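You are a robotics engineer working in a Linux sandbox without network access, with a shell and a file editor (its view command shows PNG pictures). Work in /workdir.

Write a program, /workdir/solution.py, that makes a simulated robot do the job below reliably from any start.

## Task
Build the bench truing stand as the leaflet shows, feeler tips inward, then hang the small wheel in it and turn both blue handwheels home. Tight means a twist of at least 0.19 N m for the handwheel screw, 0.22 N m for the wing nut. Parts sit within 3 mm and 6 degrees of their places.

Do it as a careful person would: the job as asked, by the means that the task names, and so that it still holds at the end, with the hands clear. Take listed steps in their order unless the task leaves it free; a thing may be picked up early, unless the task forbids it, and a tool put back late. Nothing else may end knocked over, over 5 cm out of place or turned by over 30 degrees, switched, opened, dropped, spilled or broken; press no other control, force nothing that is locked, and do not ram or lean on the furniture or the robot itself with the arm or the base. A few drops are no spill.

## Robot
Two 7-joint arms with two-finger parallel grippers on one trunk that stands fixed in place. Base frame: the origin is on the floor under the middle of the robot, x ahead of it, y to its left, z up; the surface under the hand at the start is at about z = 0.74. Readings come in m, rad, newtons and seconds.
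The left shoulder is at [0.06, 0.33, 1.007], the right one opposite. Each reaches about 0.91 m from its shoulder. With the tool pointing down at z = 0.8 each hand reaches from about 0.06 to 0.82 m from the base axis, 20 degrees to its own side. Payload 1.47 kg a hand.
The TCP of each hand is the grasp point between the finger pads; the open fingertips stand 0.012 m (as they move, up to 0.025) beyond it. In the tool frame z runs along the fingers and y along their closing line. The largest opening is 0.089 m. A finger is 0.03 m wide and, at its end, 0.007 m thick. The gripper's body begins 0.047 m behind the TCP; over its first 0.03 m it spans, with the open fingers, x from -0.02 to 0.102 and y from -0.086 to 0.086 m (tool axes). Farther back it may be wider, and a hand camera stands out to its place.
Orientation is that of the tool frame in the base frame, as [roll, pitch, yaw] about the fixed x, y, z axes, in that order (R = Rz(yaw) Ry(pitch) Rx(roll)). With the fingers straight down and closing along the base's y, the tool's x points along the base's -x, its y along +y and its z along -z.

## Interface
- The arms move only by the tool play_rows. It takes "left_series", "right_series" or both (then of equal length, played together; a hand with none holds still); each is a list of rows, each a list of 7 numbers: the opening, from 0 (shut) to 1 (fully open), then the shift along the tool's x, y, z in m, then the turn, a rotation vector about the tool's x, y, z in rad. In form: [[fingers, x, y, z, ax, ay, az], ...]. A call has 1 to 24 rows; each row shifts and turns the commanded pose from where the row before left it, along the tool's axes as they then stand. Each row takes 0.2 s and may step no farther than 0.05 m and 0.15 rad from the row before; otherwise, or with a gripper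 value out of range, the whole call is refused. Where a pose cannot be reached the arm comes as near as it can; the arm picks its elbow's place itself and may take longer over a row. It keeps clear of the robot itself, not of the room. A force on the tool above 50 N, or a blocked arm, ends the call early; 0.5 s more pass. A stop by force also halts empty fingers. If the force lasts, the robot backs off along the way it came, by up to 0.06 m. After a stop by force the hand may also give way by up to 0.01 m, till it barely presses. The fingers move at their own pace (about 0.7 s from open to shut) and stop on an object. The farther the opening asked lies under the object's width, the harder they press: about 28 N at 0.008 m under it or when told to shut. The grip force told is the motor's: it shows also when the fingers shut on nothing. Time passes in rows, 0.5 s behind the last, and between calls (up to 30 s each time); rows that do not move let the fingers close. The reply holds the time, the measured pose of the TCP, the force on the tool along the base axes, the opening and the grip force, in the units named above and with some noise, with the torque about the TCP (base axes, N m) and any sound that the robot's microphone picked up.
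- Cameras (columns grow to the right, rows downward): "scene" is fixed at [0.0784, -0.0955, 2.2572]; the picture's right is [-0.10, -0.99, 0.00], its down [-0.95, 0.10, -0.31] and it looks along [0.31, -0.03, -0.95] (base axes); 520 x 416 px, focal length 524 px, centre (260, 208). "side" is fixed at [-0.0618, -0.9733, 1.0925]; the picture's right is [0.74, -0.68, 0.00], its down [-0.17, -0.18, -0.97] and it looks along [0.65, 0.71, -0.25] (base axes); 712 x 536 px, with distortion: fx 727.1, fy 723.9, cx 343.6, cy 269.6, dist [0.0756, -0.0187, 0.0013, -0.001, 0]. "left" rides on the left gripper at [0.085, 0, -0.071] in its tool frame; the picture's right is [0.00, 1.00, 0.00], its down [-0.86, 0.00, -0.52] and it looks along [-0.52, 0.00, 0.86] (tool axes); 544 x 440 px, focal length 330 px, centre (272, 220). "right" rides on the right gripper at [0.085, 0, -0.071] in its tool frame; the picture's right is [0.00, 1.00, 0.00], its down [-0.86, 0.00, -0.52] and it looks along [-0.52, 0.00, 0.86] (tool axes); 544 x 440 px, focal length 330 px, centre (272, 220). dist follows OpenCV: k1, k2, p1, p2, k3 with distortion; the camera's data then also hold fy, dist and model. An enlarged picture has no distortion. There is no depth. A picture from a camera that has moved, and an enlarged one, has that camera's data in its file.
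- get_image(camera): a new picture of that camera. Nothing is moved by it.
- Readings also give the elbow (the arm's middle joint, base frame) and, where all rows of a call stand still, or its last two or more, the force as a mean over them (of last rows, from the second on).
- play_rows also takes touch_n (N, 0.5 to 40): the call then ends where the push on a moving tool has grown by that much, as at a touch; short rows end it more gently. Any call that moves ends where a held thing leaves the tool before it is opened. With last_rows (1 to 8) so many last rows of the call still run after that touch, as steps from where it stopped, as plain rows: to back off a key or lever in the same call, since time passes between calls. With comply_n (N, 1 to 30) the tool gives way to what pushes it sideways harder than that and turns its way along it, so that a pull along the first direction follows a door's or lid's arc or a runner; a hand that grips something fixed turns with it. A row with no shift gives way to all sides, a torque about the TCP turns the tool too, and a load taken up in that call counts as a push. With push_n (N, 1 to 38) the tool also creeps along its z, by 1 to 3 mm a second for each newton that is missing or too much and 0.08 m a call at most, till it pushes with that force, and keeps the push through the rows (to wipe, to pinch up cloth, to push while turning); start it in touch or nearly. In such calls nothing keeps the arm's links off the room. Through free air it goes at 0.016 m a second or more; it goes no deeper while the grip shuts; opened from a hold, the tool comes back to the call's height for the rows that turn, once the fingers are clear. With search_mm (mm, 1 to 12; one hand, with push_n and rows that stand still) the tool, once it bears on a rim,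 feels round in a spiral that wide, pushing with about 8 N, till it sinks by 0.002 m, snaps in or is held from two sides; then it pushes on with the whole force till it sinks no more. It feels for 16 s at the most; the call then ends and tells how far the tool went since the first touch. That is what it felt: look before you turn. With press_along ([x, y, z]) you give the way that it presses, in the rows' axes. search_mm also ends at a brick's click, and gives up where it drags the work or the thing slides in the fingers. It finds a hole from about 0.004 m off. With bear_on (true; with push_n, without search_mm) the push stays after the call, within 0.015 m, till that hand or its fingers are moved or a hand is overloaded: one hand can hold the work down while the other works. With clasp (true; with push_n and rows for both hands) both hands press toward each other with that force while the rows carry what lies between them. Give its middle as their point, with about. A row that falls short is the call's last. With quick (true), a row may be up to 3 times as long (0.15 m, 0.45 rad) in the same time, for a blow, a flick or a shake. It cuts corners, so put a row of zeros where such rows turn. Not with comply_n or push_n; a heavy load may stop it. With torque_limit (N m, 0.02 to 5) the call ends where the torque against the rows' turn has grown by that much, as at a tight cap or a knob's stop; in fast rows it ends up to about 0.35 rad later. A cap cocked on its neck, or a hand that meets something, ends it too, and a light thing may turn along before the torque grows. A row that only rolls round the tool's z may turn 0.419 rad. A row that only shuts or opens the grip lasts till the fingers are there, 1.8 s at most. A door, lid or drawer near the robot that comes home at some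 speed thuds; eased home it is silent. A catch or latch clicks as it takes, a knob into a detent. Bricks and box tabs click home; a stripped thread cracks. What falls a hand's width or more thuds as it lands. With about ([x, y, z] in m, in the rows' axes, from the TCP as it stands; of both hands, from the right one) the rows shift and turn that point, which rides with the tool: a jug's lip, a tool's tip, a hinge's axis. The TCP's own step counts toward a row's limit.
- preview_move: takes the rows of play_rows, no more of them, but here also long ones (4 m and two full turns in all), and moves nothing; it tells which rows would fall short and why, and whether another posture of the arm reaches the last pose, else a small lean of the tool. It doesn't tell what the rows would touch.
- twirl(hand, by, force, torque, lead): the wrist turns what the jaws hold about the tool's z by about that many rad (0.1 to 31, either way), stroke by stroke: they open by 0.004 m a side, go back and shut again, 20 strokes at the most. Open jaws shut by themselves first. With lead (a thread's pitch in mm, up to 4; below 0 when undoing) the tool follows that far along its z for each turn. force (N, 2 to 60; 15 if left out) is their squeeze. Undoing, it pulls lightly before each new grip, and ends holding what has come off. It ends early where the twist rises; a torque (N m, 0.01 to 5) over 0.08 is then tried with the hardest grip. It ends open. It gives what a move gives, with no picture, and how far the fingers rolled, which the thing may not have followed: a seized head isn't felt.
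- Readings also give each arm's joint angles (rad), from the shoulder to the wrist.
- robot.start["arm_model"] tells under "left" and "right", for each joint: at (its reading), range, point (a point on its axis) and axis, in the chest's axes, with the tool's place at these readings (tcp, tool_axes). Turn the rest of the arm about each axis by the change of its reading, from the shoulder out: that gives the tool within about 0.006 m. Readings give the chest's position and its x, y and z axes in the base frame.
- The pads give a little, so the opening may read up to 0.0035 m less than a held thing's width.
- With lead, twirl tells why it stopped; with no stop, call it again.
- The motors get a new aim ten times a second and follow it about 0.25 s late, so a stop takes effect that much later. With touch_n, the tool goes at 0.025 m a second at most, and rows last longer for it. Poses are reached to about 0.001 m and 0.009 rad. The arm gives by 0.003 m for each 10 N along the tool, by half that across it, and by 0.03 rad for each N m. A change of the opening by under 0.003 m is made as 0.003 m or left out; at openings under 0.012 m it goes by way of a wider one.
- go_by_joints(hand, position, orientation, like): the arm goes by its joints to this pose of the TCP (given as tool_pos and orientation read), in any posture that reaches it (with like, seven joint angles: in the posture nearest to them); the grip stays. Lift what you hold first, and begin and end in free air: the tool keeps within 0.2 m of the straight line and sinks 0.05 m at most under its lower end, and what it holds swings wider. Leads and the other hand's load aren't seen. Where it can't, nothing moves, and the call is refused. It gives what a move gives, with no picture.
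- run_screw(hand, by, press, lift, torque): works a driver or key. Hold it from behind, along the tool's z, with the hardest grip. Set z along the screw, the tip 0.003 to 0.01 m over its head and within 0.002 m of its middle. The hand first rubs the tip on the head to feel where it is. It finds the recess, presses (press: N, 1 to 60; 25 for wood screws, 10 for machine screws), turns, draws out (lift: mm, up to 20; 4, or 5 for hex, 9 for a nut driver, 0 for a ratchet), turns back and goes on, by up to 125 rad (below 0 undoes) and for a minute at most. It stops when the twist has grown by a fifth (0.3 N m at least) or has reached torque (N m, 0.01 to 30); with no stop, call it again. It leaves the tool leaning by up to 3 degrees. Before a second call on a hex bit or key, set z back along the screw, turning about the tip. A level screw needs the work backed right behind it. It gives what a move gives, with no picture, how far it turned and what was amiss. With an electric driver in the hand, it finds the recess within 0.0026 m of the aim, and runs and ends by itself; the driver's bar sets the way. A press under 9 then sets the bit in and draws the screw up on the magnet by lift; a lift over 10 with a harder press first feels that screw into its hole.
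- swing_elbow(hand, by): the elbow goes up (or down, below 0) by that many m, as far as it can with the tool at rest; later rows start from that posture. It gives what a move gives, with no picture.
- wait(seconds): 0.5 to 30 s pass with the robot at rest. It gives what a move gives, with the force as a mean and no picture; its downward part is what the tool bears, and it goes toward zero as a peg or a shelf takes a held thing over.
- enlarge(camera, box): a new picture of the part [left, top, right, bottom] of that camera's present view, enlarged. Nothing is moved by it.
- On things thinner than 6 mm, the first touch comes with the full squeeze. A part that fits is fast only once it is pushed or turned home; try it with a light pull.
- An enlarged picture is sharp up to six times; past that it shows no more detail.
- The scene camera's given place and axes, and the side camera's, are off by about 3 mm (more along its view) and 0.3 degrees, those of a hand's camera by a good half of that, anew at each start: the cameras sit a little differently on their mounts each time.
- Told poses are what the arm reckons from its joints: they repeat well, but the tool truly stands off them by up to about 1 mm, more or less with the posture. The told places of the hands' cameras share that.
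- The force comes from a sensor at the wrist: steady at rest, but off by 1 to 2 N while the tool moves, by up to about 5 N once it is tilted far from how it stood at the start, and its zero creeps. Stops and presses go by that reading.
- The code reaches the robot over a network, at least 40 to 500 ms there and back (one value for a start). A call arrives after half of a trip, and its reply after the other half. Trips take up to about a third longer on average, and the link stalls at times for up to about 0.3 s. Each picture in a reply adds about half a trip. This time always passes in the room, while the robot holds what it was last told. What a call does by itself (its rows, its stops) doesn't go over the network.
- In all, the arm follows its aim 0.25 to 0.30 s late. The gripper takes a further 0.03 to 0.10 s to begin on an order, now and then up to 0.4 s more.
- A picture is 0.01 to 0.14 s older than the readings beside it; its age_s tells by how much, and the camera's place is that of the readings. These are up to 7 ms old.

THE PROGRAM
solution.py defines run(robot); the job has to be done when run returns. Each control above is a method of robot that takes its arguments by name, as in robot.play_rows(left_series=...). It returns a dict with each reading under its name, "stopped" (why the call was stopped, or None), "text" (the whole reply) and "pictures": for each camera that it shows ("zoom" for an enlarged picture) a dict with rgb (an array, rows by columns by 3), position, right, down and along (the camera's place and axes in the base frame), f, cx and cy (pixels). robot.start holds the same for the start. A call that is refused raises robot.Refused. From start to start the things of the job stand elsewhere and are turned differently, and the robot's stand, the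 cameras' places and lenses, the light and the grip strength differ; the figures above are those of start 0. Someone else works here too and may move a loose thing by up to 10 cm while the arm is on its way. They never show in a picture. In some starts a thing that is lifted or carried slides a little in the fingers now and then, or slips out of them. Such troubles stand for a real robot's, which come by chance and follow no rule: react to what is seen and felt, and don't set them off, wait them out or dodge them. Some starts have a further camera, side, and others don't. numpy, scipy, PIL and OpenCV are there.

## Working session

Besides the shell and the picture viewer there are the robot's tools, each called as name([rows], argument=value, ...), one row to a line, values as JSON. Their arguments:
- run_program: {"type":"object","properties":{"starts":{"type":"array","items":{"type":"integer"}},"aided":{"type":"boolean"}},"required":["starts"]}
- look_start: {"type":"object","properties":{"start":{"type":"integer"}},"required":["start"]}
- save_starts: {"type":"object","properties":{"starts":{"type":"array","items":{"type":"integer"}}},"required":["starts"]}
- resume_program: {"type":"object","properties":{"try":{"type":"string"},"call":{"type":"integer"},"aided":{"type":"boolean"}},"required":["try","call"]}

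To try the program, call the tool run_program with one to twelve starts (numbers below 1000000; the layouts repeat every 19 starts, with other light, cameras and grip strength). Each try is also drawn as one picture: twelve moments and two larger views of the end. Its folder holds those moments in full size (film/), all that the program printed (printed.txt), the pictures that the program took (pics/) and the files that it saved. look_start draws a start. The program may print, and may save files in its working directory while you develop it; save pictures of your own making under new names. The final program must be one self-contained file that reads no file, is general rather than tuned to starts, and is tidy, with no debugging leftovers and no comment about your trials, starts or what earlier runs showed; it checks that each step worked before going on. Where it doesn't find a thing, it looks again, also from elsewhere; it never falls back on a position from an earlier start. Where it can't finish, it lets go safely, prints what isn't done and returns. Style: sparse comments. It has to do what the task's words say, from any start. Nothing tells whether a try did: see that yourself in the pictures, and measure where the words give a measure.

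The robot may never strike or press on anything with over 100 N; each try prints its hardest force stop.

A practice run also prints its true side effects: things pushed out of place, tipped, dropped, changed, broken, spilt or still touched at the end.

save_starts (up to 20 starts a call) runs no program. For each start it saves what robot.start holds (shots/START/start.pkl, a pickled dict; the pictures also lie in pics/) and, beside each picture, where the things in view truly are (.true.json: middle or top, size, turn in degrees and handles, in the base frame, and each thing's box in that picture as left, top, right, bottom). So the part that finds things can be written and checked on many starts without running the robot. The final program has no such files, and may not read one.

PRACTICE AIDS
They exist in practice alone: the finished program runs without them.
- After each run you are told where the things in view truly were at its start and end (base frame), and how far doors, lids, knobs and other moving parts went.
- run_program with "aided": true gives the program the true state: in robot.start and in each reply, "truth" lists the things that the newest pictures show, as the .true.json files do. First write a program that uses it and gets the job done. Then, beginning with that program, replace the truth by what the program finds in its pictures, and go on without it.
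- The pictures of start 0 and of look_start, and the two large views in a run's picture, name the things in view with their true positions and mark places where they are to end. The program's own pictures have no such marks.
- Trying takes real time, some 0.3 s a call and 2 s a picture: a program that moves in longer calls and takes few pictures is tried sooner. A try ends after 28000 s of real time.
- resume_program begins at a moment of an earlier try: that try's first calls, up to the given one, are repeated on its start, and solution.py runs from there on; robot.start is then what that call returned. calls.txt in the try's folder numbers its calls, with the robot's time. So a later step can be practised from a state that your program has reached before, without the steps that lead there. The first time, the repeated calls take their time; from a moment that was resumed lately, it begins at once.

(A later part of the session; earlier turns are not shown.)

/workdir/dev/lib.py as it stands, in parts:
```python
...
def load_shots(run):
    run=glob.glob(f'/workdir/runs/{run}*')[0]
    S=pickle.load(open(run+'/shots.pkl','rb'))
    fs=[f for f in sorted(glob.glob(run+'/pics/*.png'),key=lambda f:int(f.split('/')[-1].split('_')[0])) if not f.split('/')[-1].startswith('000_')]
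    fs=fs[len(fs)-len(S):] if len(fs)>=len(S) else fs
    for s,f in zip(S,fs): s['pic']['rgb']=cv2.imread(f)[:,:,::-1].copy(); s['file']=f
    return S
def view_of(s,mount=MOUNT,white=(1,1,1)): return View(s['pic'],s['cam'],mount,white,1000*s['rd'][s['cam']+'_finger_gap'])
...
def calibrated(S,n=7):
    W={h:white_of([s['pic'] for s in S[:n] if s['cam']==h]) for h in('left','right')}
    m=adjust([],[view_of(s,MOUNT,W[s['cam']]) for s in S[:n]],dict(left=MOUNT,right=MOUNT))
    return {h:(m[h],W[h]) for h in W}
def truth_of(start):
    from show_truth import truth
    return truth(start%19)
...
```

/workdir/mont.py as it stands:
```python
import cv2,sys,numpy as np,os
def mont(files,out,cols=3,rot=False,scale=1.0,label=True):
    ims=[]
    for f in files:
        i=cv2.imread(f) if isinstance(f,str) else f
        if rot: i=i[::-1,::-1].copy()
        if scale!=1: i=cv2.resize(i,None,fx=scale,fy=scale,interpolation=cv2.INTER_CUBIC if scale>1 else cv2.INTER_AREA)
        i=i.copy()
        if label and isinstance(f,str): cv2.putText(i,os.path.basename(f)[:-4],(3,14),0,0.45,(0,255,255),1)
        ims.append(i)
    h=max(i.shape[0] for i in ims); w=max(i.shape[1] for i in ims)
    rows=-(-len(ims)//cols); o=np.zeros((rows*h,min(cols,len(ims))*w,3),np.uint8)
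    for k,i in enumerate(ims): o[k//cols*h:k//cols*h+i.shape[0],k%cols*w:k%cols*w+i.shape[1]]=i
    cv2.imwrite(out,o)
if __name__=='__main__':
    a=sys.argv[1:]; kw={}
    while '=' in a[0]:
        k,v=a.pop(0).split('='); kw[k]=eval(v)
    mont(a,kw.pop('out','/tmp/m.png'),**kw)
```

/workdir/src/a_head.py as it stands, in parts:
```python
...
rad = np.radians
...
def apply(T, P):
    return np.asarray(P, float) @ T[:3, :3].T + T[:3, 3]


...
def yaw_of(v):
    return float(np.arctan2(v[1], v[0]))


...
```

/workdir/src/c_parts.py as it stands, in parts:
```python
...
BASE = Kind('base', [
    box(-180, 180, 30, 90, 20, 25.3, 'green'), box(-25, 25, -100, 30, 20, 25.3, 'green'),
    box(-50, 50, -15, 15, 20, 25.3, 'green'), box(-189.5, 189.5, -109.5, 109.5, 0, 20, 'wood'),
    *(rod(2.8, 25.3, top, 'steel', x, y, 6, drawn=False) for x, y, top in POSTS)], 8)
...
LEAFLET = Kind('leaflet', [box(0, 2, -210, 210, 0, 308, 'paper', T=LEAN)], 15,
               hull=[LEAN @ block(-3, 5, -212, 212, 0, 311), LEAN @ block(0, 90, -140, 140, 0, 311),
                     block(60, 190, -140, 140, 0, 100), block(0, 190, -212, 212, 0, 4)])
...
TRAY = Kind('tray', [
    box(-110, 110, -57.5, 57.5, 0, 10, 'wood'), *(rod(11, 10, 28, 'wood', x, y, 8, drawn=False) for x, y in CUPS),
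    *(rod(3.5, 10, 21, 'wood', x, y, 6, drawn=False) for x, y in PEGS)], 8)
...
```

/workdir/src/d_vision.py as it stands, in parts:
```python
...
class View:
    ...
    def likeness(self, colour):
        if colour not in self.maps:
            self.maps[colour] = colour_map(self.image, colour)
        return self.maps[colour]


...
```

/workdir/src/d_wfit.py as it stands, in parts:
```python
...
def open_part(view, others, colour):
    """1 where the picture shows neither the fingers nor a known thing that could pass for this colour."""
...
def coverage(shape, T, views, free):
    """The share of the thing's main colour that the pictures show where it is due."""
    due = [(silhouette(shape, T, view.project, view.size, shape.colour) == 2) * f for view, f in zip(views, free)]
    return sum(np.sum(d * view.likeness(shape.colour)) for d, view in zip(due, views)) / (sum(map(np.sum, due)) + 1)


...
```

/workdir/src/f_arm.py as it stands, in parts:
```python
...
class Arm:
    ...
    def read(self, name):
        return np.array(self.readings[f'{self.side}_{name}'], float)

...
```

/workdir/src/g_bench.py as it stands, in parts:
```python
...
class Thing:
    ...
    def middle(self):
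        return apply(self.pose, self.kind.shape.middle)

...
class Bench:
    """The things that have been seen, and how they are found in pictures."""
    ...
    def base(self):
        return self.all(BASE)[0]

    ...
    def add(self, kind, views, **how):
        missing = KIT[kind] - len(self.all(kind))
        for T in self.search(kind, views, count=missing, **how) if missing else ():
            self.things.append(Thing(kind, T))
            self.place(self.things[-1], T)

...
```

View /workdir/runs/038_start58/film.png

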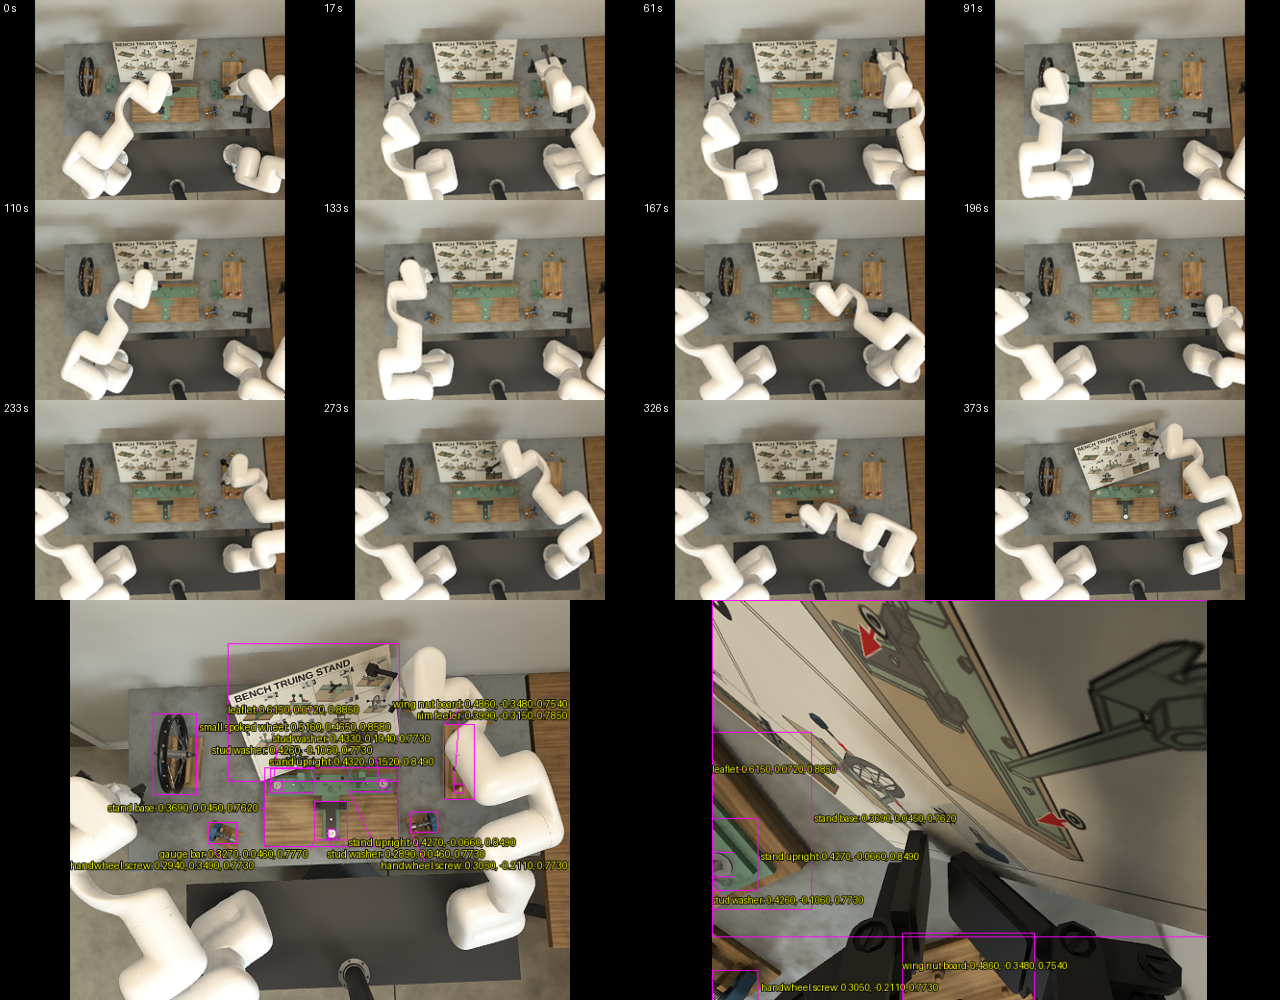

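```bash
cd /workdir; grep -h "stock" runs/038_start*/log.txt | cut -c1-200; ./lg 038:63 560 600 250; ./lg 038:69 640 720 200 ALL
```

```text
[15 22s] stock ['leaflet'] 744.00 [('bas', 369, 44, 763), ('tra', 487, -348, 754), ('gau', 287, -393, 751), ('upr', 481, 346, 823), ('upr', 431, -244, 823), ('fee', 397, -372, 785), ('fee', 399, -316,
[26 68s] stock ['leaflet'] 740.00 [('bas', 369, 44, 763), ('tra', 487, -348, 754), ('gau', 287, -393, 751), ('upr', 481, 346, 823), ('upr', 431, -244, 823), ('fee', 397, -371, 785), ('fee', 400, -315,
[15 21s] stock [] 837.32 [('bas', 496, 88, 763), ('lea', 718, 128, 873), ('tra', 579, -295, 754), ('gau', 468, -439, 751), ('upr', 547, 349, 823), ('upr', 590, -186, 823), ('fee', 490, -323, 785), ('f
[15 23s] stock [] 789.18 [('bas', 426, -20, 763), ('lea', 664, 24, 873), ('tra', 546, -399, 754), ('gau', 330, -431, 751), ('upr', 487, 279, 823), ('upr', 466, -269, 823), ('fee', 456, -424, 785), ('f
[15 21s] stock [] 787.87 [('bas', 420, 112, 763), ('lea', 639, 109, 873), ('tra', 530, -295, 754), ('gau', 335, -401, 751), ('upr', 524, 385, 823), ('upr', 612, -175, 823), ('fee', 441, -323, 785), ('
[16 20s] stock ['leaflet', 'washer', 'feeler'] 793.87 [('bas', 419, 0, 763), ('tra', 677, -657, 754), ('gau', 337, -419, 751), ('upr', 546, -300, 823), ('upr', 658, 244, 823), ('whe', 537, 407, 858), 
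[27 62s] stock ['washer', 'feeler'] 787.45 [('bas', 419, 0, 763), ('tra', 679, -657, 754), ('gau', 338, -419, 751), ('upr', 546, -301, 823), ('upr', 658, 243, 823), ('whe', 537, 407, 858), ('cho', 539
[15 20s] stock [] 837.86 [('bas', 486, 91, 763), ('lea', 733, 92, 873), ('tra', 581, -296, 754), ('gau', 382, -337, 751), ('upr', 596, -174, 823), ('upr', 646, 340, 823), ('fee', 493, -328, 785), ('fe
[15 19s] stock [] 752.13 [('bas', 408, 41, 763), ('lea', 622, 48, 873), ('tra', 556, -383, 754), ('gau', 316, -371, 751), ('upr', 519, 317, 823), ('upr', 548, -232, 823), ('fee', 490, -449, 785), ('fe
[15 19s] stock [] 786.47 [('bas', 449, 16, 763), ('lea', 668, 47, 873), ('tra', 501, -366, 754), ('gau', 317, -402, 751), ('upr', 502, 270, 823), ('upr', 548, -218, 823), ('fee', 414, -399, 785), ('fe
[15 19s] stock [] 890.91 [('bas', 559, 17, 763), ('lea', 784, 41, 873), ('tra', 631, -344, 754), ('gau', 435, -449, 751), ('upr', 665, -213, 823), ('upr', 603, 256, 823), ('fee', 542, -372, 785), ('fe
[15 22s] stock [] 791.20 [('bas', 424, 55, 763), ('lea', 657, 34, 873), ('tra', 550, -345, 754), ('gau', 340, -412, 751), ('upr', 478, -214, 823), ('upr', 535, 295, 823), ('fee', 475, -400, 785), ('fe
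[14 23s] stock [] 786.23 [('bas', 420, 73, 763), ('lea', 661, 97, 873), ('tra', 542, -292, 754), ('gau', 333, -406, 751), ('upr', 491, 338, 823), ('upr', 521, -183, 823), ('fee', 452, -318, 785), ('fe
[15 18s] stock [] 892.03 [('bas', 550, -122, 763), ('lea', 783, -108, 873), ('tra', 630, -495, 754), ('gau', 434, -578, 751), ('upr', 650, -384, 823), ('upr', 712, 160, 823), ('fee', 541, -523, 785), 

560 held 0.78 0.70 (0.1 -0.2 -0.1) (-0.1 0 -0); stand 0.50 (-0.1 0.1 -0.2) -0.01; aim (-0.3 -0.1 -0); 
566 in 0.72 (0.6 -0.5 0.7) (0.5 -1.2 -2.2); 
569 stand 0.48 (-0 0.2 -0.1) 0.01; mounted 0.66 0.48 0.00 (0.6 -0.4 2.1) 0.09; === site 12; plan handwheel left 10 True; 
574 relocate handwheel 0.69 (4.3 -1.4 0.2) 2.19; 
580 gripped handwheel 53.60 (0.3 -0.3 0.4) (0.5 -1 0.6); 
583 held 0.77 0.99 (0 -0.6 -0.5) (-0 0 0); stand 0.55 (0.7 -0.9 -0.2) 0.12; aim (0.1 -0.9 -0.7); 
591 in -0.12 (0.8 -0 0) (1.5 -3 -1.3); 
593 spin left 2.05 3.84; back off 20 (0 0 1) 3.57; 
594 TROUBLE the left arm does not reach so far; === site trouble; spin left 2.05 3.84; 

643 relocate handwheel 0.74 (-0.3 0.9 0.2) 0.15; 
648 gripped handwheel 53.70 (-0 -0.4 0.1) (1.1 0.8 0.2); 
651 held 1.01 0.95 (-0.3 0 -0.3) (0.1 0.2 0.4); stand 0.59 (0.7 -0.2 -0.5) 0.09; aim (0.7 -0.4 -0.2); 
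655 in 0.04 (0.3 -0 0.3) (2.6 -1.2 -0.1); 
657 spin right 0.82 3.84; back off 20 (0 -0.3 0.9) 3.38; 
662 stand 0.54 (0 -0.4 -0.9) -0.23; mounted 0.71 0.11 0.87 (0.3 0.1 0) 0.46; 
671 gripped 53.90 0.10 0.00 (0.1 0.5 0.1) (1.1 2.8 6.5) 0.00 (-0.2 0.7 0.2 1.7 1.4 1.5 -1.9); 
673 stroke 3.83 4.96 (0.4 0.2 0) (0.2 -2.3 -3.6) 0.020 53.90 False; 
676 stroke 3.84 3.66 (0.2 0 -0) (-0.6 -6.1 -4.6) 0.040 54.80 False; 
680 stroke 3.84 -2.84 (0.1 0.1 5.1) (0.2 1.2 9.1) 0.050 53.20 False; 
684 stroke 3.83 -3.91 (0.1 0.2 4) (0.1 1.4 9.2) 0.021 54.80 False; 
687 stroke 3.23 -4.98 (0.3 0.1 3.1) (0.3 0.9 7.1) -0.240 53.90 True; TROUBLE the handwheel does not come tight; === site trouble; 
688 spin right 0.83 3.84; back off 40 (-0 -1 0) -29.64; 
693 stand 0.49 (-0.2 0.5 -0.6) -0.18; mounted 0.66 2.79 0.85 (0.7 5.4 0.1) 0.35; 
702 gripped 54.80 5.20 0.00 (-0.2 0.9 -0.3) (1.4 3 6.4) 0.00 (-0.3 0.7 0.2 1.8 1.4 1.5 -1.9); 
704 stroke 0.03 0.29 (-0.1 0.1 -0) (0.4 1.5 6.2) -0.221 54.80 True; 
705 stroke 0.06 0.28 (0 0 -0) (-0.1 0.7 6.6) 0.281 54.80 False; 
706 stroke 0.09 0.27 (0 0 -0) (-0.1 0.6 6.4) 0.291 54.80 False; 
707 stroke 0.12 0.26 (0 0 -0) (-0.3 0.6 6.7) 0.350 54.80 False; 
```

```bash
cd /workdir; cat src/d_vision.py src/d_wfit.py
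```

```text
# ---------------------------------------------------------------- pictures

class View:
    """A picture from a hand's camera."""

    def __init__(self, picture, side, mount, white, gap):
        self.side, self.tool, self.mount, self.gap = side, camera_of(picture) @ inv(MOUNT), mount, gap
        self.f, self.centre = float(picture['f']), np.array([picture['cx'], picture['cy']], float)
        self.image = cv2.GaussianBlur(np.asarray(picture['rgb'], np.float32), (0, 0), 0.6) / np.float32(white)
        self.size = np.array(self.image.shape[1::-1])
        self.maps = {}

    @property
    def pose(self):
        return self.tool @ self.mount

    @property
    def blocks(self):
        return [(shape, self.tool @ at) for shape, at in fingers(self.gap, FINGER_ROOM)]

    @property
    def eye(self):
        return self.pose[:3, 3]

    def project(self, P):
        Q = (np.asarray(P, float) - self.eye) @ self.pose[:3, :3]
        return self.centre + self.f * Q[..., :2] / np.maximum(Q[..., 2:], 1.0)

    def scale(self, p):
        return self.f / max(np.dot(p - self.eye, self.pose[:3, 2]), 20.0)

    def on_plane(self, uv, z):
        uv = np.asarray(uv, float)
        ray = np.concatenate([(uv - self.centre) / self.f, np.ones(uv.shape[:-1] + (1,))], -1) @ self.pose[:3, :3].T
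        return self.eye + ray * (z - self.eye[2]) / np.minimum(ray[..., 2:], -1e-3)

    def inside(self, uv, margin=0):
        return np.all((uv >= margin) & (uv <= self.size - margin), axis=-1)

    def shows(self, p, margin=0):
        return np.dot(p - self.eye, self.pose[:3, 2]) > 40 and self.inside(self.project(p), margin * self.scale(p))

    def likeness(self, colour):
        if colour not in self.maps:
            self.maps[colour] = colour_map(self.image, colour)
        return self.maps[colour]


def camera_of(picture):
    axes = np.column_stack([picture['right'], picture['down'], picture['along']])
    return pose(1000 * np.asarray(picture['position']), Rotation.from_matrix(axes).as_matrix())


def sample(image, uv):
    uv = (uv - 0.5).astype(np.float32)
    return cv2.remap(image, uv[..., 0], uv[..., 1], cv2.INTER_LINEAR, borderMode=cv2.BORDER_REPLICATE)


def ramp(x, a, b):
    return np.clip((x - a) / (b - a), 0, 1)


VIVID = 'red', 'blue', 'brass'


def colour_map(image, colour):
    """How much each pixel looks like that material, from 0 to 1; the bench's grey is about 128."""
    r, g, b = np.log(np.moveaxis(image, 2, 0) + 6)
    if colour == 'green':
        return ramp(g - r, 0.06, 0.18) * ramp(g - b, -0.05, 0.05)
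    if colour == 'red':
        return ramp((r - g) - np.abs(g - b), 0.2, 0.5)
    if colour == 'blue':
        return ramp(b - r, 0.25, 0.45) * ramp(b - g, 0.0, 0.1)
    if colour == 'brass':
        return ramp((g - b) - (r - g), 0.3, 0.55) * ramp(r - g, 0.0, 0.1)
    if colour == 'wood':
        return ramp(r - b, 0.2, 0.4) * ramp(r - g, 0.6, 0.45) * ramp(r - g, 0.05, 0.12)
    if colour == 'black':
        return ramp(np.maximum(np.maximum(r, g), b), 4.65, 4.25) * ramp(np.abs(r - b), 0.6, 0.35)
    if colour == 'paper':
        return ramp(g, 4.95, 5.2) * ramp(r - b, 0.4, 0.25)
    if colour == 'steel':
        return ramp(np.abs(r - b), 0.4, 0.2) * ramp(g - r, 0.18, 0.06) * ramp(g, 3.9, 4.3)
    return np.ones_like(g)


def share_of(colour, view, points):
    uv = view.project(points)
    return float(np.mean(sample(view.likeness(colour), uv[None]) * view.inside(uv)))


def white_of(pictures):
    """The colour of the grey bench in these pictures, over 128."""
    pixels = np.vstack([cv2.blur(np.asarray(p['rgb'], np.float32), (5, 5))[::4, ::4].reshape(-1, 3) for p in pictures])
    r, g, b = np.log(pixels.T + 1)
    grey = (pixels.max(1) > 55) & (pixels.max(1) < 235) & (np.abs(g - (r + b) / 2) < 0.07) & (b - r < 0.35)
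    if grey.sum() < 200:
        return np.ones(3)
    grey &= r - b <= np.percentile((r - b)[grey], 45)
    return np.median(pixels[grey], 0) / 128


def visible_edges(shape, T, view, others):
    """The numbers of the edge points in view, and for each 0 on a crease, 1 before the thing itself, 2 on its outline."""
    eye = apply(inv(T), view.eye)
    ray = eye - shape.points
    ray /= np.linalg.norm(ray, axis=1)[:, None]
    f1, f2 = np.sum(ray * shape.n1, 1), np.sum(ray * shape.n2, 1)
    outline = f1 * f2 < 0
    crease = (np.minimum(f1, f2) > 0.1) & ~shape.smooth
    i = np.flatnonzero(outline | crease)
    i = i[view.inside(view.project(apply(T, shape.points[i])), 3)]
    out = shape.n1[i] + shape.n2[i]
    lifted = shape.points[i] + 0.5 * ray[i] + 0.15 * out / np.linalg.norm(out, axis=1)[:, None]
    shown = ~shape.hides(eye, lifted)
    i, lifted = i[shown], lifted[shown]
    for other, at in others:
        shown = ~other.hides(apply(inv(at), view.eye), apply(inv(at) @ T, lifted))
        i, lifted = i[shown], lifted[shown]
    behind = lifted - 2 * shape.radius * ray[i]
    return i, outline[i] * (2 - shape.hides(eye, behind + (lifted - shape.points[i])))


def match_edges(shape, T, view, i, outline, reach):
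    """Looks across each edge for its picture: gives points, normals, offsets in pixels, strengths."""
    P = apply(T, shape.points[i])
    uv = view.project(P)
    along = view.project(P + 0.1 * shape.tangents[i] @ T[:3, :3].T) - uv
    stretch = np.linalg.norm(along, axis=1) + 1e-9
    along /= stretch[:, None]
    normal = along[:, ::-1] * (1, -1)
    outward = view.project(P + 0.1 * (shape.n1[i] + shape.n2[i]) @ T[:3, :3].T) - uv
    normal *= np.where(np.sum(normal * outward, 1) < 0, -1, 1)[:, None]
    scale = view.scale(P.mean(0))
    sigma = max(reach * scale, 1.0)
    pitch = max(0.5, sigma / 6)
    k = int(2.2 * sigma / pitch) + 6
    steps = np.arange(-k, k + 1) * pitch
    line = uv[:, None] + steps[None, :, None] * normal[:, None]
    profile = sum(sample(view.image, line + s * along[:, None]) for s in (-1.5, 0, 1.5)) / 3
    w = max(1, int(round(1 / pitch)))
    change = np.zeros(profile.shape[:2], np.float32)
    a, b = profile[:, 2 * w:], profile[:, :-2 * w]
    change[:, w:-w] = np.linalg.norm(a - b, axis=2) / (np.linalg.norm(a + b, axis=2) / 2 + 60)
    own = np.empty_like(change)
    for colour in set(shape.colours[i]):
        rows = shape.colours[i] == colour
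        own[rows] = sample(view.likeness(colour), line[rows])
    far = max(1, int(round(2 / pitch)))
    within, without = np.roll(own, far, 1), np.roll(own, -far, 1)
    plain = (outline == 2) & ~np.isin(shape.colours[i], ('any', 'steel'))
    fits = np.where(outline[:, None], (0.15 + 0.85 * within) * (1 - 0.6 * without * plain[:, None]),
                    0.05 + 0.35 * np.maximum(within, without))
    fits[outline == 1] *= 0.7
    strength = change ** 2 / (change ** 2 + 0.05 ** 2) * fits * view.inside(line, 1)
    peak = (change >= np.roll(change, 1, 1)) & (change > np.roll(change, -1, 1))
    peak[:, :far + 1] = peak[:, -far - 1:] = False
    best = np.argmax(peak * strength * np.sqrt(change) * np.exp(-0.5 * (steps / sigma) ** 2), 1)
    best = np.clip(best, 1, len(steps) - 2)
    rows = np.arange(len(i))
    lo, mid, hi = change[rows, best - 1], change[rows, best], change[rows, best + 1]
    offset = steps[best] + pitch * np.clip(0.5 * (lo - hi) / np.minimum(lo - 2 * mid + hi, -1e-6), -1, 1)
    weight = shape.weights[i] * np.minimum(1, stretch / (0.1 * scale))
    return P, normal, offset, (peak * strength)[rows, best], weight

def pulls(shape, T, view, seen, reach):
    """Edge points, how their misses change as they move, the misses, their trust, and the outline found and due."""
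    i, outline = seen
    P, normal, miss, strength, weight = match_edges(shape, T, view, i, outline, reach)
    scale = view.scale(P.mean(0))
    Q = (P - view.eye) @ view.pose[:3, :3]
    slope = view.f / Q[:, 2:] * np.c_[normal, -np.sum(normal * Q[:, :2], 1) / Q[:, 2]] @ view.pose[:3, :3].T
    sure = strength * weight / (1 + (miss / max(0.6 * reach * scale, 0.6)) ** 2) ** 2 / max(1, 0.24 * scale) ** 2
    due = weight * (outline == 2)
    return P, slope, miss, sure, np.array([np.sum((strength * due)[np.abs(miss) < max(1.2, 0.6 * scale)]), due.sum()])


def levers(P, slope, axes):
    return np.c_[slope @ axes[:3, :3], np.cross(P - axes[:3, 3], slope) @ axes[:3, :3]]


def nudge(step):
    return pose(step[:3]) @ turn(step[3:])


def fit(parts, T, views, spread, others=(), reaches=(3, 2, 1.3, 0.9, 0.6), axes=None):
    """Moves the parts, as one body at T, till their edges lie on those of the pictures.

    `spread` tells how far it may plausibly shift along and turn about the axes of the pose `axes`.
    Gives the pose and the share of its outline that the pictures bear out.
    """
    axes = pose(apply(T @ parts[0][1], parts[0][0].middle)) if axes is None else axes
    trust, gone, seen = 1 / np.square(spread), np.zeros(6), {}
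    for number, reach in enumerate(reaches):
        H, b, outline = np.diag(trust), -trust * gone, np.array([0.0, 8.0])
        for (v, view), (k, (shape, offset)) in itertools.product(enumerate(views), enumerate(parts)):
            if number % 3 == 0:
                rest = [(s, T @ at) for s, at in parts[:k] + parts[k + 1:]]
                seen[v, k] = visible_edges(shape, T @ offset, view, [*others, *rest, *view.blocks])
            if len(seen[v, k][0]) > 3:
                P, slope, miss, sure, share = pulls(shape, T @ offset, view, seen[v, k], reach)
                J = levers(P, slope, axes)
                H, b, outline = H + J.T @ (J * sure[:, None]), b + J.T @ (sure * miss), outline + share
        step = np.linalg.solve(H, b)
        T = axes @ nudge(step) @ inv(axes) @ T
        axes, gone = moved(axes, axes[:3, :3] @ step[:3]), gone + step
    return T, outline[0] / outline[1]


def adjust(things, views, mounts):
    """Fits the cameras' seats on the hands, the level things' places and each view's stance to all pictures at once."""
    sides, seats = list(mounts), dict(mounts)
    spread = [(1.7, 1.7, 2.5, 0.005, 0.005, 0.006)] * len(sides) + [(9, 9, 0.1, 0.002, 0.002, 0.1)] * len(things)
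    trust = 1 / np.square(spread + [(0.5, 0.5, 0.5, 0.001, 0.001, 0.001)] * len(views))
    gone = np.zeros(trust.shape)
    for reach in (5, 3.5, 2.5, 1.5, 1, 0.8, 0.8):
        H, b = np.diag(trust.ravel()), -(trust * gone).ravel()
        placed = [(t.kind.shape, t.pose) for t in things]
        for v, view in enumerate(views, len(spread)):
            for k, (shape, T) in enumerate(placed + [(s, view.tool @ at) for s, at in fingers(view.gap)]):
                loose = k < len(placed)
                seen = visible_edges(shape, T, view, placed[:k] + placed[k + 1:] + view.blocks if loose else ())
                if len(seen[0]) > 3 and shape.colour != 'paper':
                    P, slope, miss, sure, _ = pulls(shape, T, view, seen, reach if loose else reach / 2.5)
                    J = np.zeros((len(P), *trust.shape))
                    J[:, sides.index(view.side)] = -levers(P, slope, view.pose)
                    if loose:
                        J[:, len(sides) + k] = levers(P, slope, pose(things[k].middle))
                        J[:, v] = -levers(P, slope, view.tool)
                    J, sure = J.reshape(len(P), -1), sure * (1 if loose else 0.2)
                    H, b = H + J.T @ (J * sure[:, None]), b + J.T @ (sure * miss)
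        gone += (steps := np.linalg.solve(H, b).reshape(-1, 6))
        seats = {side: seats[side] @ nudge(step) for side, step in zip(sides, steps)}
        for thing, step in zip(things, steps[len(sides):]):
            thing.pose = pose(thing.middle) @ nudge(step) @ pose(-thing.middle) @ thing.pose
        for view, step in zip(views, steps[len(spread):]):
            view.tool, view.mount = view.tool @ nudge(step), seats[view.side]
    return seats


def fit_kind(kind, guesses, views, spread, others, reaches, axes=None):
    """The best fit from any of the guesses; the first of them is preferred."""
    fits = [fit([(kind.shape, np.eye(4))], T, views, spread, others, reaches, axes) for T in guesses]
    return max(fits, key=lambda c: c[1] + 0.1 * (c is fits[0]))


def grain_of(image):
    """The edges of a picture, as complex numbers with twice the angle of their normals."""
    light = np.log(image + 25)
    slope = cv2.Sobel(light, cv2.CV_32F, 1, 0) + 1j * cv2.Sobel(light, cv2.CV_32F, 0, 1)
    return np.sum(slope ** 2, 2) / (np.sum(np.abs(slope) ** 2, 2) + 0.15)


def shortlist(parts, T, guesses, view, others, blur, keep):
    """Of many poses near T, some unlike ones in which the parts' edges lie best on those of the picture."""
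    rows = []
    for k, (shape, at) in enumerate(parts):
        rest = [(s, T @ offset) for s, offset in parts[:k] + parts[k + 1:]]
        i, outline = visible_edges(shape, T @ at, view, [*others, *rest, *view.blocks])
        rows += list(np.c_[apply(at, shape.points[i]), shape.tangents[i] @ at[:3, :3].T, shape.weights[i] * (1 + outline)])
    if len(rows) < 8:
        return []
    P, tangents, weight = np.split(np.array(rows[::len(rows) // 250 + 1]), (3, 6), 1)
    uv, ahead = (view.project(Q @ guesses[:, :3, :3].transpose(0, 2, 1) + guesses[:, None, :3, 3])
                 for Q in (P, P + 0.1 * tangents))
    along, blur = (ahead - uv) @ (1, 1j) + 1e-9, blur * view.scale(apply(T, P.mean(0)))
    grain = grain_of(cv2.GaussianBlur(view.image, (0, 0), 0.4 * blur))
    grain = sample(cv2.GaussianBlur(np.dstack([grain.real, grain.imag]), (0, 0), blur), uv) @ (1, 1j)
    score, best = -(np.real(grain * np.abs(along) ** 2 / along ** 2) * view.inside(uv)) @ weight[:, 0], []
    for _ in range(keep):
        best.append(score.argmax())
        score[np.linalg.norm(uv - uv[best[-1]], axis=2).mean(1) < 2.5 * blur] = -np.inf
    return list(guesses[best])


def in_phase(kind, T, views, others):
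    """The pose T, turned so that the lobes of a round thing lie as in the pictures."""
    if len(kind.phases) == 1:
        return T
    return max((fit_kind(kind, [T @ spin], views, (3, 3, 3, 0.03, 0.03, 0.03), others, (3, 2, 1.2)) + (T @ spin,)
                for spin in kind.phases), key=lambda c: c[1])[2]


def silhouette(shape, T, project, size, colour=None):
    """2 where the thing has that colour, 1 over the rest of it."""
    mask = np.zeros(size[::-1], np.uint8)
    corners = np.clip(16 * (project(apply(T, shape.corners)) - 0.5), -1e5, 1e5).astype(np.int32)
    outlines = np.split(corners, np.cumsum([len(piece.corners) for piece in shape.solids]))
    for value, k in sorted((1 + (piece.colour == colour), k) for k, piece in enumerate(shape.solids)):
        cv2.fillConvexPoly(mask, cv2.convexHull(outlines[k]), value, shift=4)
    return mask


def open_part(view, others, colour):
    """1 where the picture shows neither the fingers nor a known thing that could pass for this colour."""
    mask = np.bitwise_or(*(silhouette(shape, T, view.project, view.size) for shape, T in view.blocks))
    for shape, T in others:
        for shade in {colour, 'paper'} & set(shape.colours):
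            mask |= silhouette(shape, T, view.project, view.size, shade) // 2
    return np.float32(1 - cv2.dilate(mask, np.ones((3, 3), np.uint8)))


def coverage(shape, T, views, free):
    """The share of the thing's main colour that the pictures show where it is due."""
    due = [(silhouette(shape, T, view.project, view.size, shape.colour) == 2) * f for view, f in zip(views, free)]
    return sum(np.sum(d * view.likeness(shape.colour)) for d, view in zip(due, views)) / (sum(map(np.sum, due)) + 1)


def fill(shape, T, usual, view):
    """How much of its colour a held thing at T explains, against the area that it shows in its usual pose."""
    free = 1 - np.bitwise_or(*(silhouette(s, view.tool @ at, view.project, view.size) for s, at in fingers(view.gap)))
    due, area = ((silhouette(shape, U, view.project, view.size, shape.colour) == 2) & (free > 0) for U in (T, usual))
    return np.sum(view.likeness(shape.colour)[due] - 0.4) / (area.sum() + 200)


def blobs(kind, view, free, z):
    """Patches of this kind's colour: their size against the thing's, and their place if they lie at height z."""
    mask = (view.likeness(kind.shape.colour) * free > 0.5).astype(np.uint8)
    _, _, stats, middles = cv2.connectedComponentsWithStats(cv2.morphologyEx(mask, cv2.MORPH_CLOSE, np.ones((3, 3))))
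    places = view.on_plane(middles[1:] + 0.5, z)
    shares = [area / (view.scale(p) * kind.shape.radius) ** 2 for area, p in zip(stats[1:, 4], places)]
    return [(share, p) for p, share in zip(places, shares) if 0.04 < share < 5]


def sweep(kind, view, free, seed, rests, span, yaws=None, keep=2):
    """Tries each rest at each yaw within `span` of the seed, on a level plane laid into the picture."""
    shape = kind.shape
    cell = float(np.clip(shape.radius / 22, 0.7, 5))
    height = seed[2] + apply(rests[0], shape.core)[2]
    margin, reach = int(1.5 * shape.radius / cell) + 4, int(span / cell) + 1
    grid = seed[:2] + cell * np.stack(np.meshgrid(*[np.arange(-margin - reach, margin + reach + 1)] * 2), 2)
    uv = view.project(np.dstack([grid, np.full(grid.shape[:2], height)]))
    blur = max(0.4 * cell * view.scale(seed), 0.3)
    grain = grain_of(sample(cv2.GaussianBlur(view.image, (0, 0), blur), uv))
    like = sample(cv2.GaussianBlur(view.likeness(shape.colour), (0, 0), blur), uv)
    size, side = [fft.next_fast_len(len(grid), True)] * 2, 2 * margin + 1
    field = fft.rfft2(np.float32([grain.real, grain.imag, like - 0.3] * (view.inside(uv, 2) * sample(free, uv))), size)

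    def project(Q):
        return (view.on_plane(view.project(Q), height)[:, :2] - seed[:2]) / cell + margin + 0.5

    found, step = [], 4.5 * cell / shape.radius
    for number, rest in enumerate(rests):
        period = 2 * PI / np.sum(kind.twins[:, :3, :3] @ rest[2, :3] @ rest[2, :3] > 0.9999)
        for yaw in np.arange(0, period, step) if yaws is None else yaws:
            T = level(*seed, yaw) @ rest
            whole = silhouette(shape, T, project, (side, side), shape.colour).astype(np.float32)
            mask, soft = np.maximum(whole - 1, 0), cv2.GaussianBlur(np.sqrt(whole), (0, 0), 1.0)
            rim = cv2.Sobel(soft, cv2.CV_32F, 1, 0) + 1j * cv2.Sobel(soft, cv2.CV_32F, 0, 1)
            rim = rim ** 2 / (np.abs(rim) + 1e-3) / (np.abs(rim).sum() + 1)
            halo = cv2.dilate(mask, np.ones((7, 7))) - mask
            fill = mask / (mask.sum() + 1) - 0.7 * halo / (halo.sum() + 1)
            template = fft.rfft2(np.float32([rim.real, rim.imag, fill]), size)
            response = fft.irfft2(np.sum(field * template.conj(), 0), size)[:2 * reach + 1, :2 * reach + 1].copy()
            for _ in range(keep if span > 2 * shape.radius else 1):
                _, score, _, at = cv2.minMaxLoc(response)
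                found.append((score - 0.01 * number, moved(T, cell * np.r_[np.array(at) - reach, 0])))
                cv2.circle(response, at, int(shape.radius / cell), -1, -1)
    best = []
    for score, T in sorted(found, key=lambda c: -c[0]):
        if len(best) < keep and not any(kind.alike(T, U, 0.5 * shape.radius, 0.5) for _, U in best):
            best.append((score, T))
    if yaws is None:
        for k, (_, T) in enumerate(best):
            p = np.r_[apply(T, shape.core)[:2], seed[2]]
            best[k] = sweep(kind, view, free, p, [moved(T, -p)], 6 * cell, step * np.linspace(-0.9, 0.9, 7), 1)[0]
    return best
```

```bash
cd /workdir/dev; cat t_stock2.py; cat > t_tmp.py <<'E'
from lib import *
for rn in sys.argv[1:]:
    S=load_shots(rn)[:7]; C=calibrated(S)
    ims=[]
    for s in S:
        v=view_of(s,*C[s['cam']])
        ims.append(np.hstack([s['pic']['rgb'][:,:,::-1],cv2.cvtColor((255*v.likeness('paper')).astype(np.uint8),cv2.COLOR_GRAY2BGR)]))
    print(C['left'][1],C['right'][1])
    ims.append(0*ims[0])
    cv2.imwrite('/tmp/m_%s.png'%rn[-2:],cv2.resize(np.vstack([np.hstack(ims[i:i+2]) for i in range(0,8,2)]),None,fx=.6,fy=.6,interpolation=cv2.INTER_AREA))
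E
python3 t_tmp.py 038_start58 038_start62
```

```text
exec(open('/workdir/dev/lib.py').read()); exec(open('/workdir/dev/rec.py').read(),globals())
NAMES={'base':'stand base','upright':'stand upright','gauge bar':'gauge bar','washer':'stud washer','wing nut':'wing nut','feeler':'rim feeler','handwheel':'handwheel screw','wheel':'small spoked wheel'}
def restock(run):
    S=load_shots(run); job=job_of(run+'/state_0_*'); arms={a.side:a for a in job.arms}; job.bench=Bench()
    n0=int(glob.glob('/workdir/runs/'+run+'/state_0_*')[0].split('_')[-1][:-4]); S=[s for s in S if s['n']<=n0]
    rounds=[S[:7],S[7:]]
    for a in job.arms: a.readings[a.side+'_finger_gap']=0.0888
    job.overview=lambda st:[(arms[s['cam']],s['pic']) for s in rounds.pop(0)]
    globals()['note']=lambda *a,**k:None
    job.take_stock(); return job
if __name__=='__main__':
  for run in sys.argv[1:]:
    t=time.time(); job=restock(run); B=job.bench; tr=truth_of(int(run.split('start')[1])); o=[]
    for n,N in NAMES.items():
        for x in tr:
            if x['name']==N:
                d=min([t.middle-1000*np.array(x['centre']) for t in B.things if t.kind.name==n]+[np.full(3,999)],key=norm)
                if norm(d)>3.9: o.append('%s(%.0f %.0f %.0f)'%(n[:5],*d))
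    print(run,'%.0fs'%(time.time()-t),'base yaw %.0f'%np.degrees(yaw_of(B.base.pose[:3,0])),'OFF',' '.join(o),flush=True)
    pickle.dump(([(t.kind.name,t.pose) for t in B.things],B.back),open('/workdir/dev/stock2/%s.pkl'%run,'wb'))
[0.89 0.86 0.78] [0.92 0.9  0.82]
[1.21 1.1  0.98] [1.32 1.23 1.09]
```

View /tmp/m_58.png

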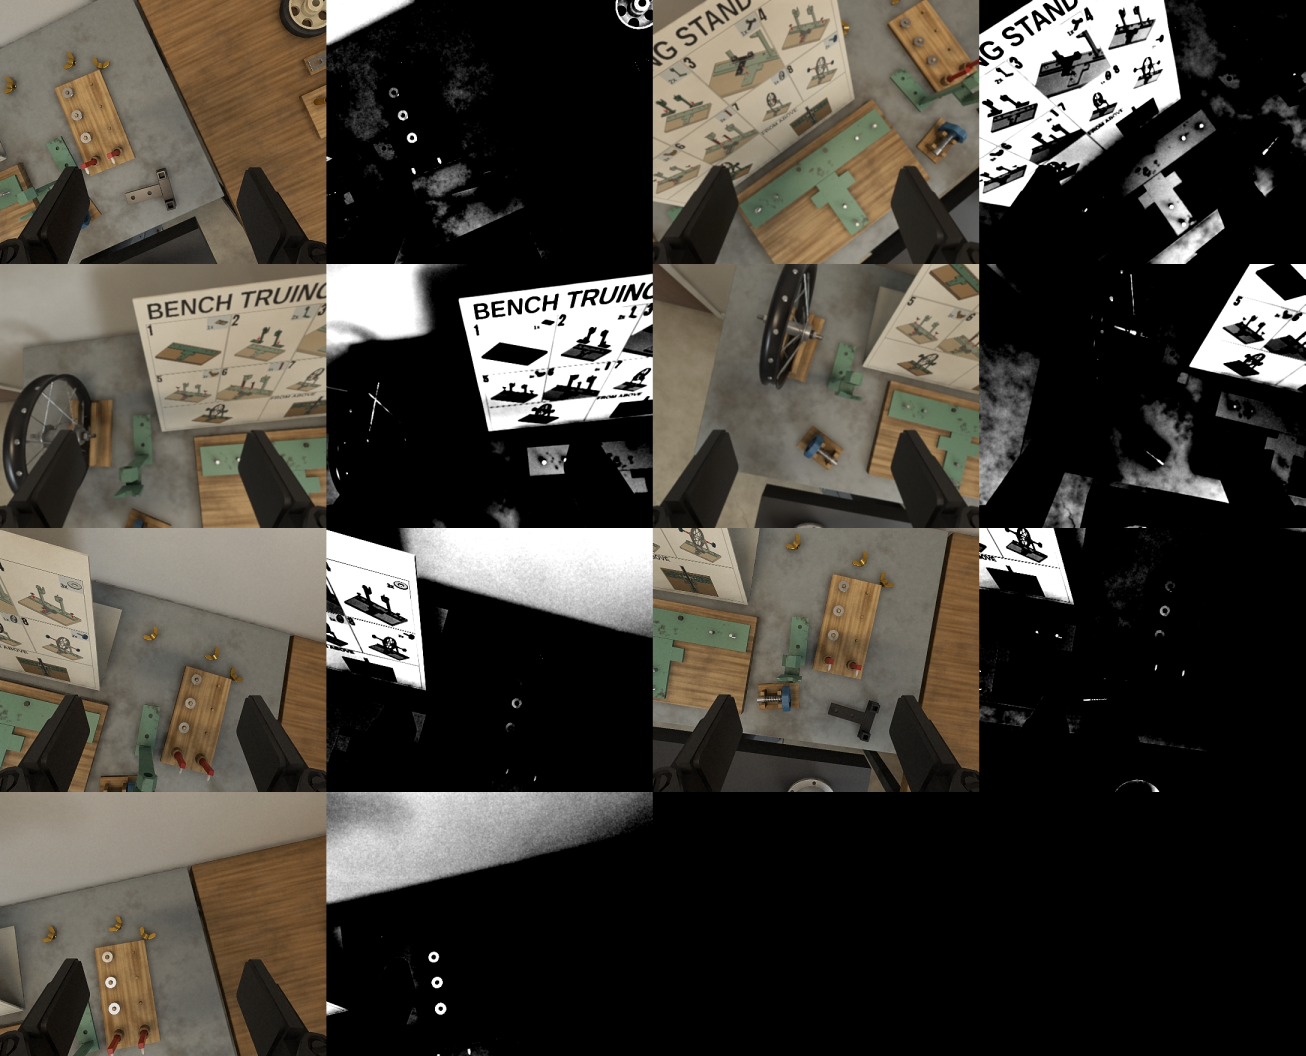

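View /tmp/m_62.png

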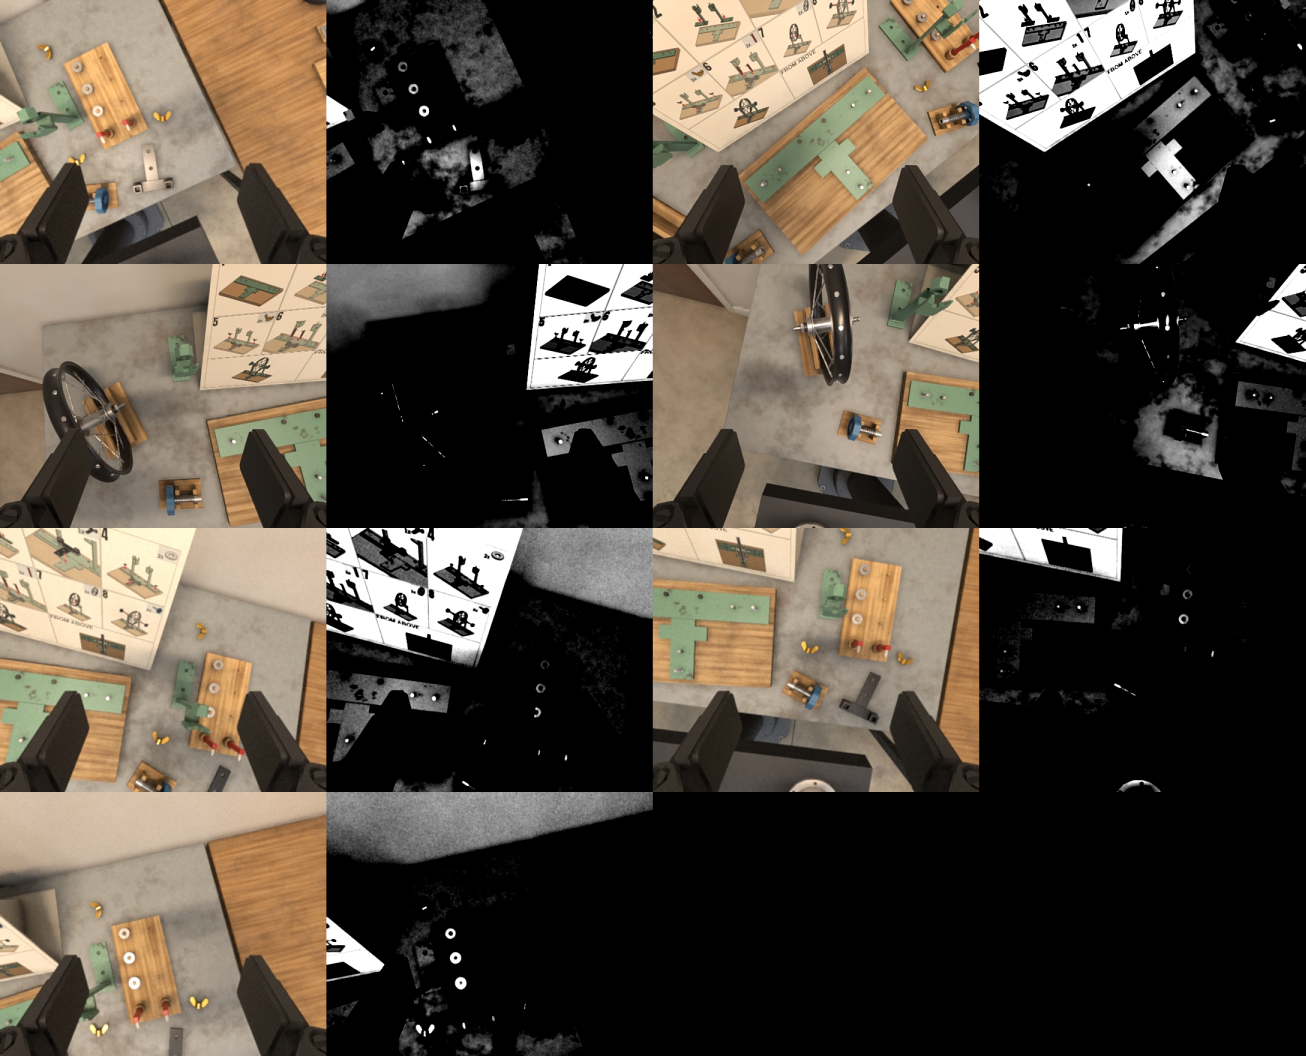

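```bash
cd /workdir/dev; cat > t_tmp.py <<'E'
exec(open('/workdir/dev/lib.py').read()); exec(open('/workdir/dev/rec.py').read(),globals())
for rn in sys.argv[1:]:
    S=load_shots(rn)[:7]; C=calibrated(S); V=[view_of(s,*C[s['cam']]) for s in S]
    B=Bench(); B.add(BASE,V); base=B.base
    tr=[x for x in truth_of(int(rn.split('start')[1])) if x['name']=='leaflet']
    print(rn,base.middle.round(),[ (x['centre'],x.get('turn')) for x in tr])
    ref=B.refine
    def refine(kind,T,views,*but,first=4.0):
        s,U=ref(kind,T,views,*but,first=first); print('   ',kind.name,'from',T[:3,3].round(),np.degrees(yaw_of(T[:3,0])).round(),'to',U[:3,3].round(),apply(U,kind.shape.middle).round(),np.degrees(yaw_of(U[:3,0])).round(),'%.2f'%s,'cov %.2f'%coverage(kind.shape,U,views,[open_part(v,(),kind.shape.colour) for v in views])); return s,U
    B.refine=refine
    B.add(LEAFLET,V,around=base.middle+140*X,span=90,yaws=rad(np.arange(-12,13,3)))
    B.add(TRAY,V,rests=TRAY.rests[:1])
E
python3 t_tmp.py 038_start58 038_start62 038_start60
```

```text
038_start58 [369.  46. 763.] [([0.597, 0.09, 0.873], None)]
    leaflet from [524. 120. 740.] -3.0 to [523. 110. 740.] [603. 109. 873.] -0.0 0.08 cov 0.65
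    leaflet from [484.  81. 740.] 0.0 to [494.  90. 740.] [574.  90. 873.] 0.0 0.47 cov 0.70
    leaflet from [466.  74. 740.] 12.0 to [466.  76. 740.] [545.  90. 873.] 10.0 0.08 cov 0.61
    leaflet from [494.  90. 740.] 0.0 to [494.  90. 740.] [574.  90. 873.] 0.0 0.44 cov 0.70
    tray from [ 488. -348.  740.] -3.0 to [ 488. -346.  740.] [ 488. -346.  754.] -3.0 0.69 cov 0.88
    tray from [ 488. -343.  740.] 179.0 to [ 488. -346.  740.] [ 488. -346.  754.] 177.0 0.63 cov 0.88
    tray from [ 509. -348.  740.] 175.0 to [ 510. -347.  740.] [ 510. -347.  754.] 177.0 0.45 cov 0.83
    tray from [ 632. -606.  740.] -177.0 to [ 632. -606.  740.] [ 632. -606.  754.] -179.0 0.34 cov 0.97
    tray from [ 632. -606.  740.] 3.0 to [ 632. -606.  740.] [ 632. -606.  754.] 1.0 0.34 cov 0.97
    tray from [ 465. -611.  740.] -177.0 to [ 465. -610.  740.] [ 465. -610.  754.] -178.0 0.18 cov 0.99
    tray from [ 488. -346.  740.] -3.0 to [ 488. -346.  740.] [ 488. -346.  754.] -3.0 0.66 cov 0.89
038_start62 [418.   2. 763.] []
    leaflet from [553.  -4. 740.] -3.0 to [575.  -6. 740.] [656.  -9. 873.] -2.0 0.70 cov 0.71
    leaflet from [519.  29. 740.] 9.0 to [515.  27. 740.] [594.  41. 873.] 10.0 0.06 cov 0.50
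    leaflet from [575.  -6. 740.] -2.0 to [575.  -6. 740.] [656.  -9. 873.] -2.0 0.71 cov 0.71
    tray from [ 528. -395.  740.] -0.0 to [ 529. -395.  740.] [ 529. -395.  754.] 0.0 0.63 cov 0.84
    tray from [ 528. -395.  740.] 179.0 to [ 529. -395.  740.] [ 529. -395.  754.] -180.0 0.64 cov 0.84
    tray from [ 402. -661.  740.] -178.0 to [ 399. -659.  740.] [ 399. -659.  754.] -179.0 0.22 cov 0.98
    tray from [ 417. -661.  740.] -0.0 to [ 416. -658.  740.] [ 416. -658.  754.] 1.0 0.20 cov 0.98
    tray from [ 674. -657.  740.] 180.0 to [ 677. -656.  740.] [ 677. -656.  754.] -180.0 0.51 cov 0.96
    tray from [ 674. -657.  740.] -0.0 to [ 677. -656.  740.] [ 677. -656.  754.] 0.0 0.52 cov 0.96
    tray from [ 529. -395.  740.] -180.0 to [ 529. -395.  740.] [ 529. -395.  754.] -180.0 0.63 cov 0.84
038_start60 [426. -20. 763.] [([0.68, 0.023, 0.873], None)]
    leaflet from [561.  19. 740.] -3.0 to [584.  28. 740.] [664.  23. 873.] -3.0 0.75 cov 0.73
    leaflet from [532.  12. 740.] 9.0 to [534.  14. 740.] [613.  27. 873.] 9.0 0.08 cov 0.59
    leaflet from [526. -96. 740.] -3.0 to [520. -96. 740.] [ 600. -101.  873.] -3.0 0.04 cov 0.43
    leaflet from [584.  28. 740.] -3.0 to [584.  28. 740.] [665.  24. 873.] -3.0 0.75 cov 0.73
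    tray from [ 546. -398.  740.] 179.0 to [ 546. -399.  740.] [ 546. -399.  754.] 178.0 0.70 cov 0.88
    tray from [ 546. -398.  740.] -3.0 to [ 546. -399.  740.] [ 546. -399.  754.] -2.0 0.70 cov 0.88
    tray from [ 499. -399.  740.] 174.0 to [ 500. -397.  740.] [ 500. -397.  754.] 177.0 0.36 cov 0.70
    tray from [ 494. -399.  740.] -3.0 to [ 493. -397.  740.] [ 493. -397.  754.] -3.0 0.37 cov 0.67
    tray from [ 416. -663.  740.] -0.0 to [ 415. -658.  740.] [ 415. -658.  754.] 1.0 0.28 cov 0.99
    tray from [ 416. -658.  740.] 179.0 to [ 415. -656.  740.] [ 415. -656.  754.] 180.0 0.34 cov 0.98
    tray from [ 546. -399.  740.] 178.0 to [ 545. -399.  740.] [ 545. -399.  754.] 178.0 0.70 cov 0.88
```

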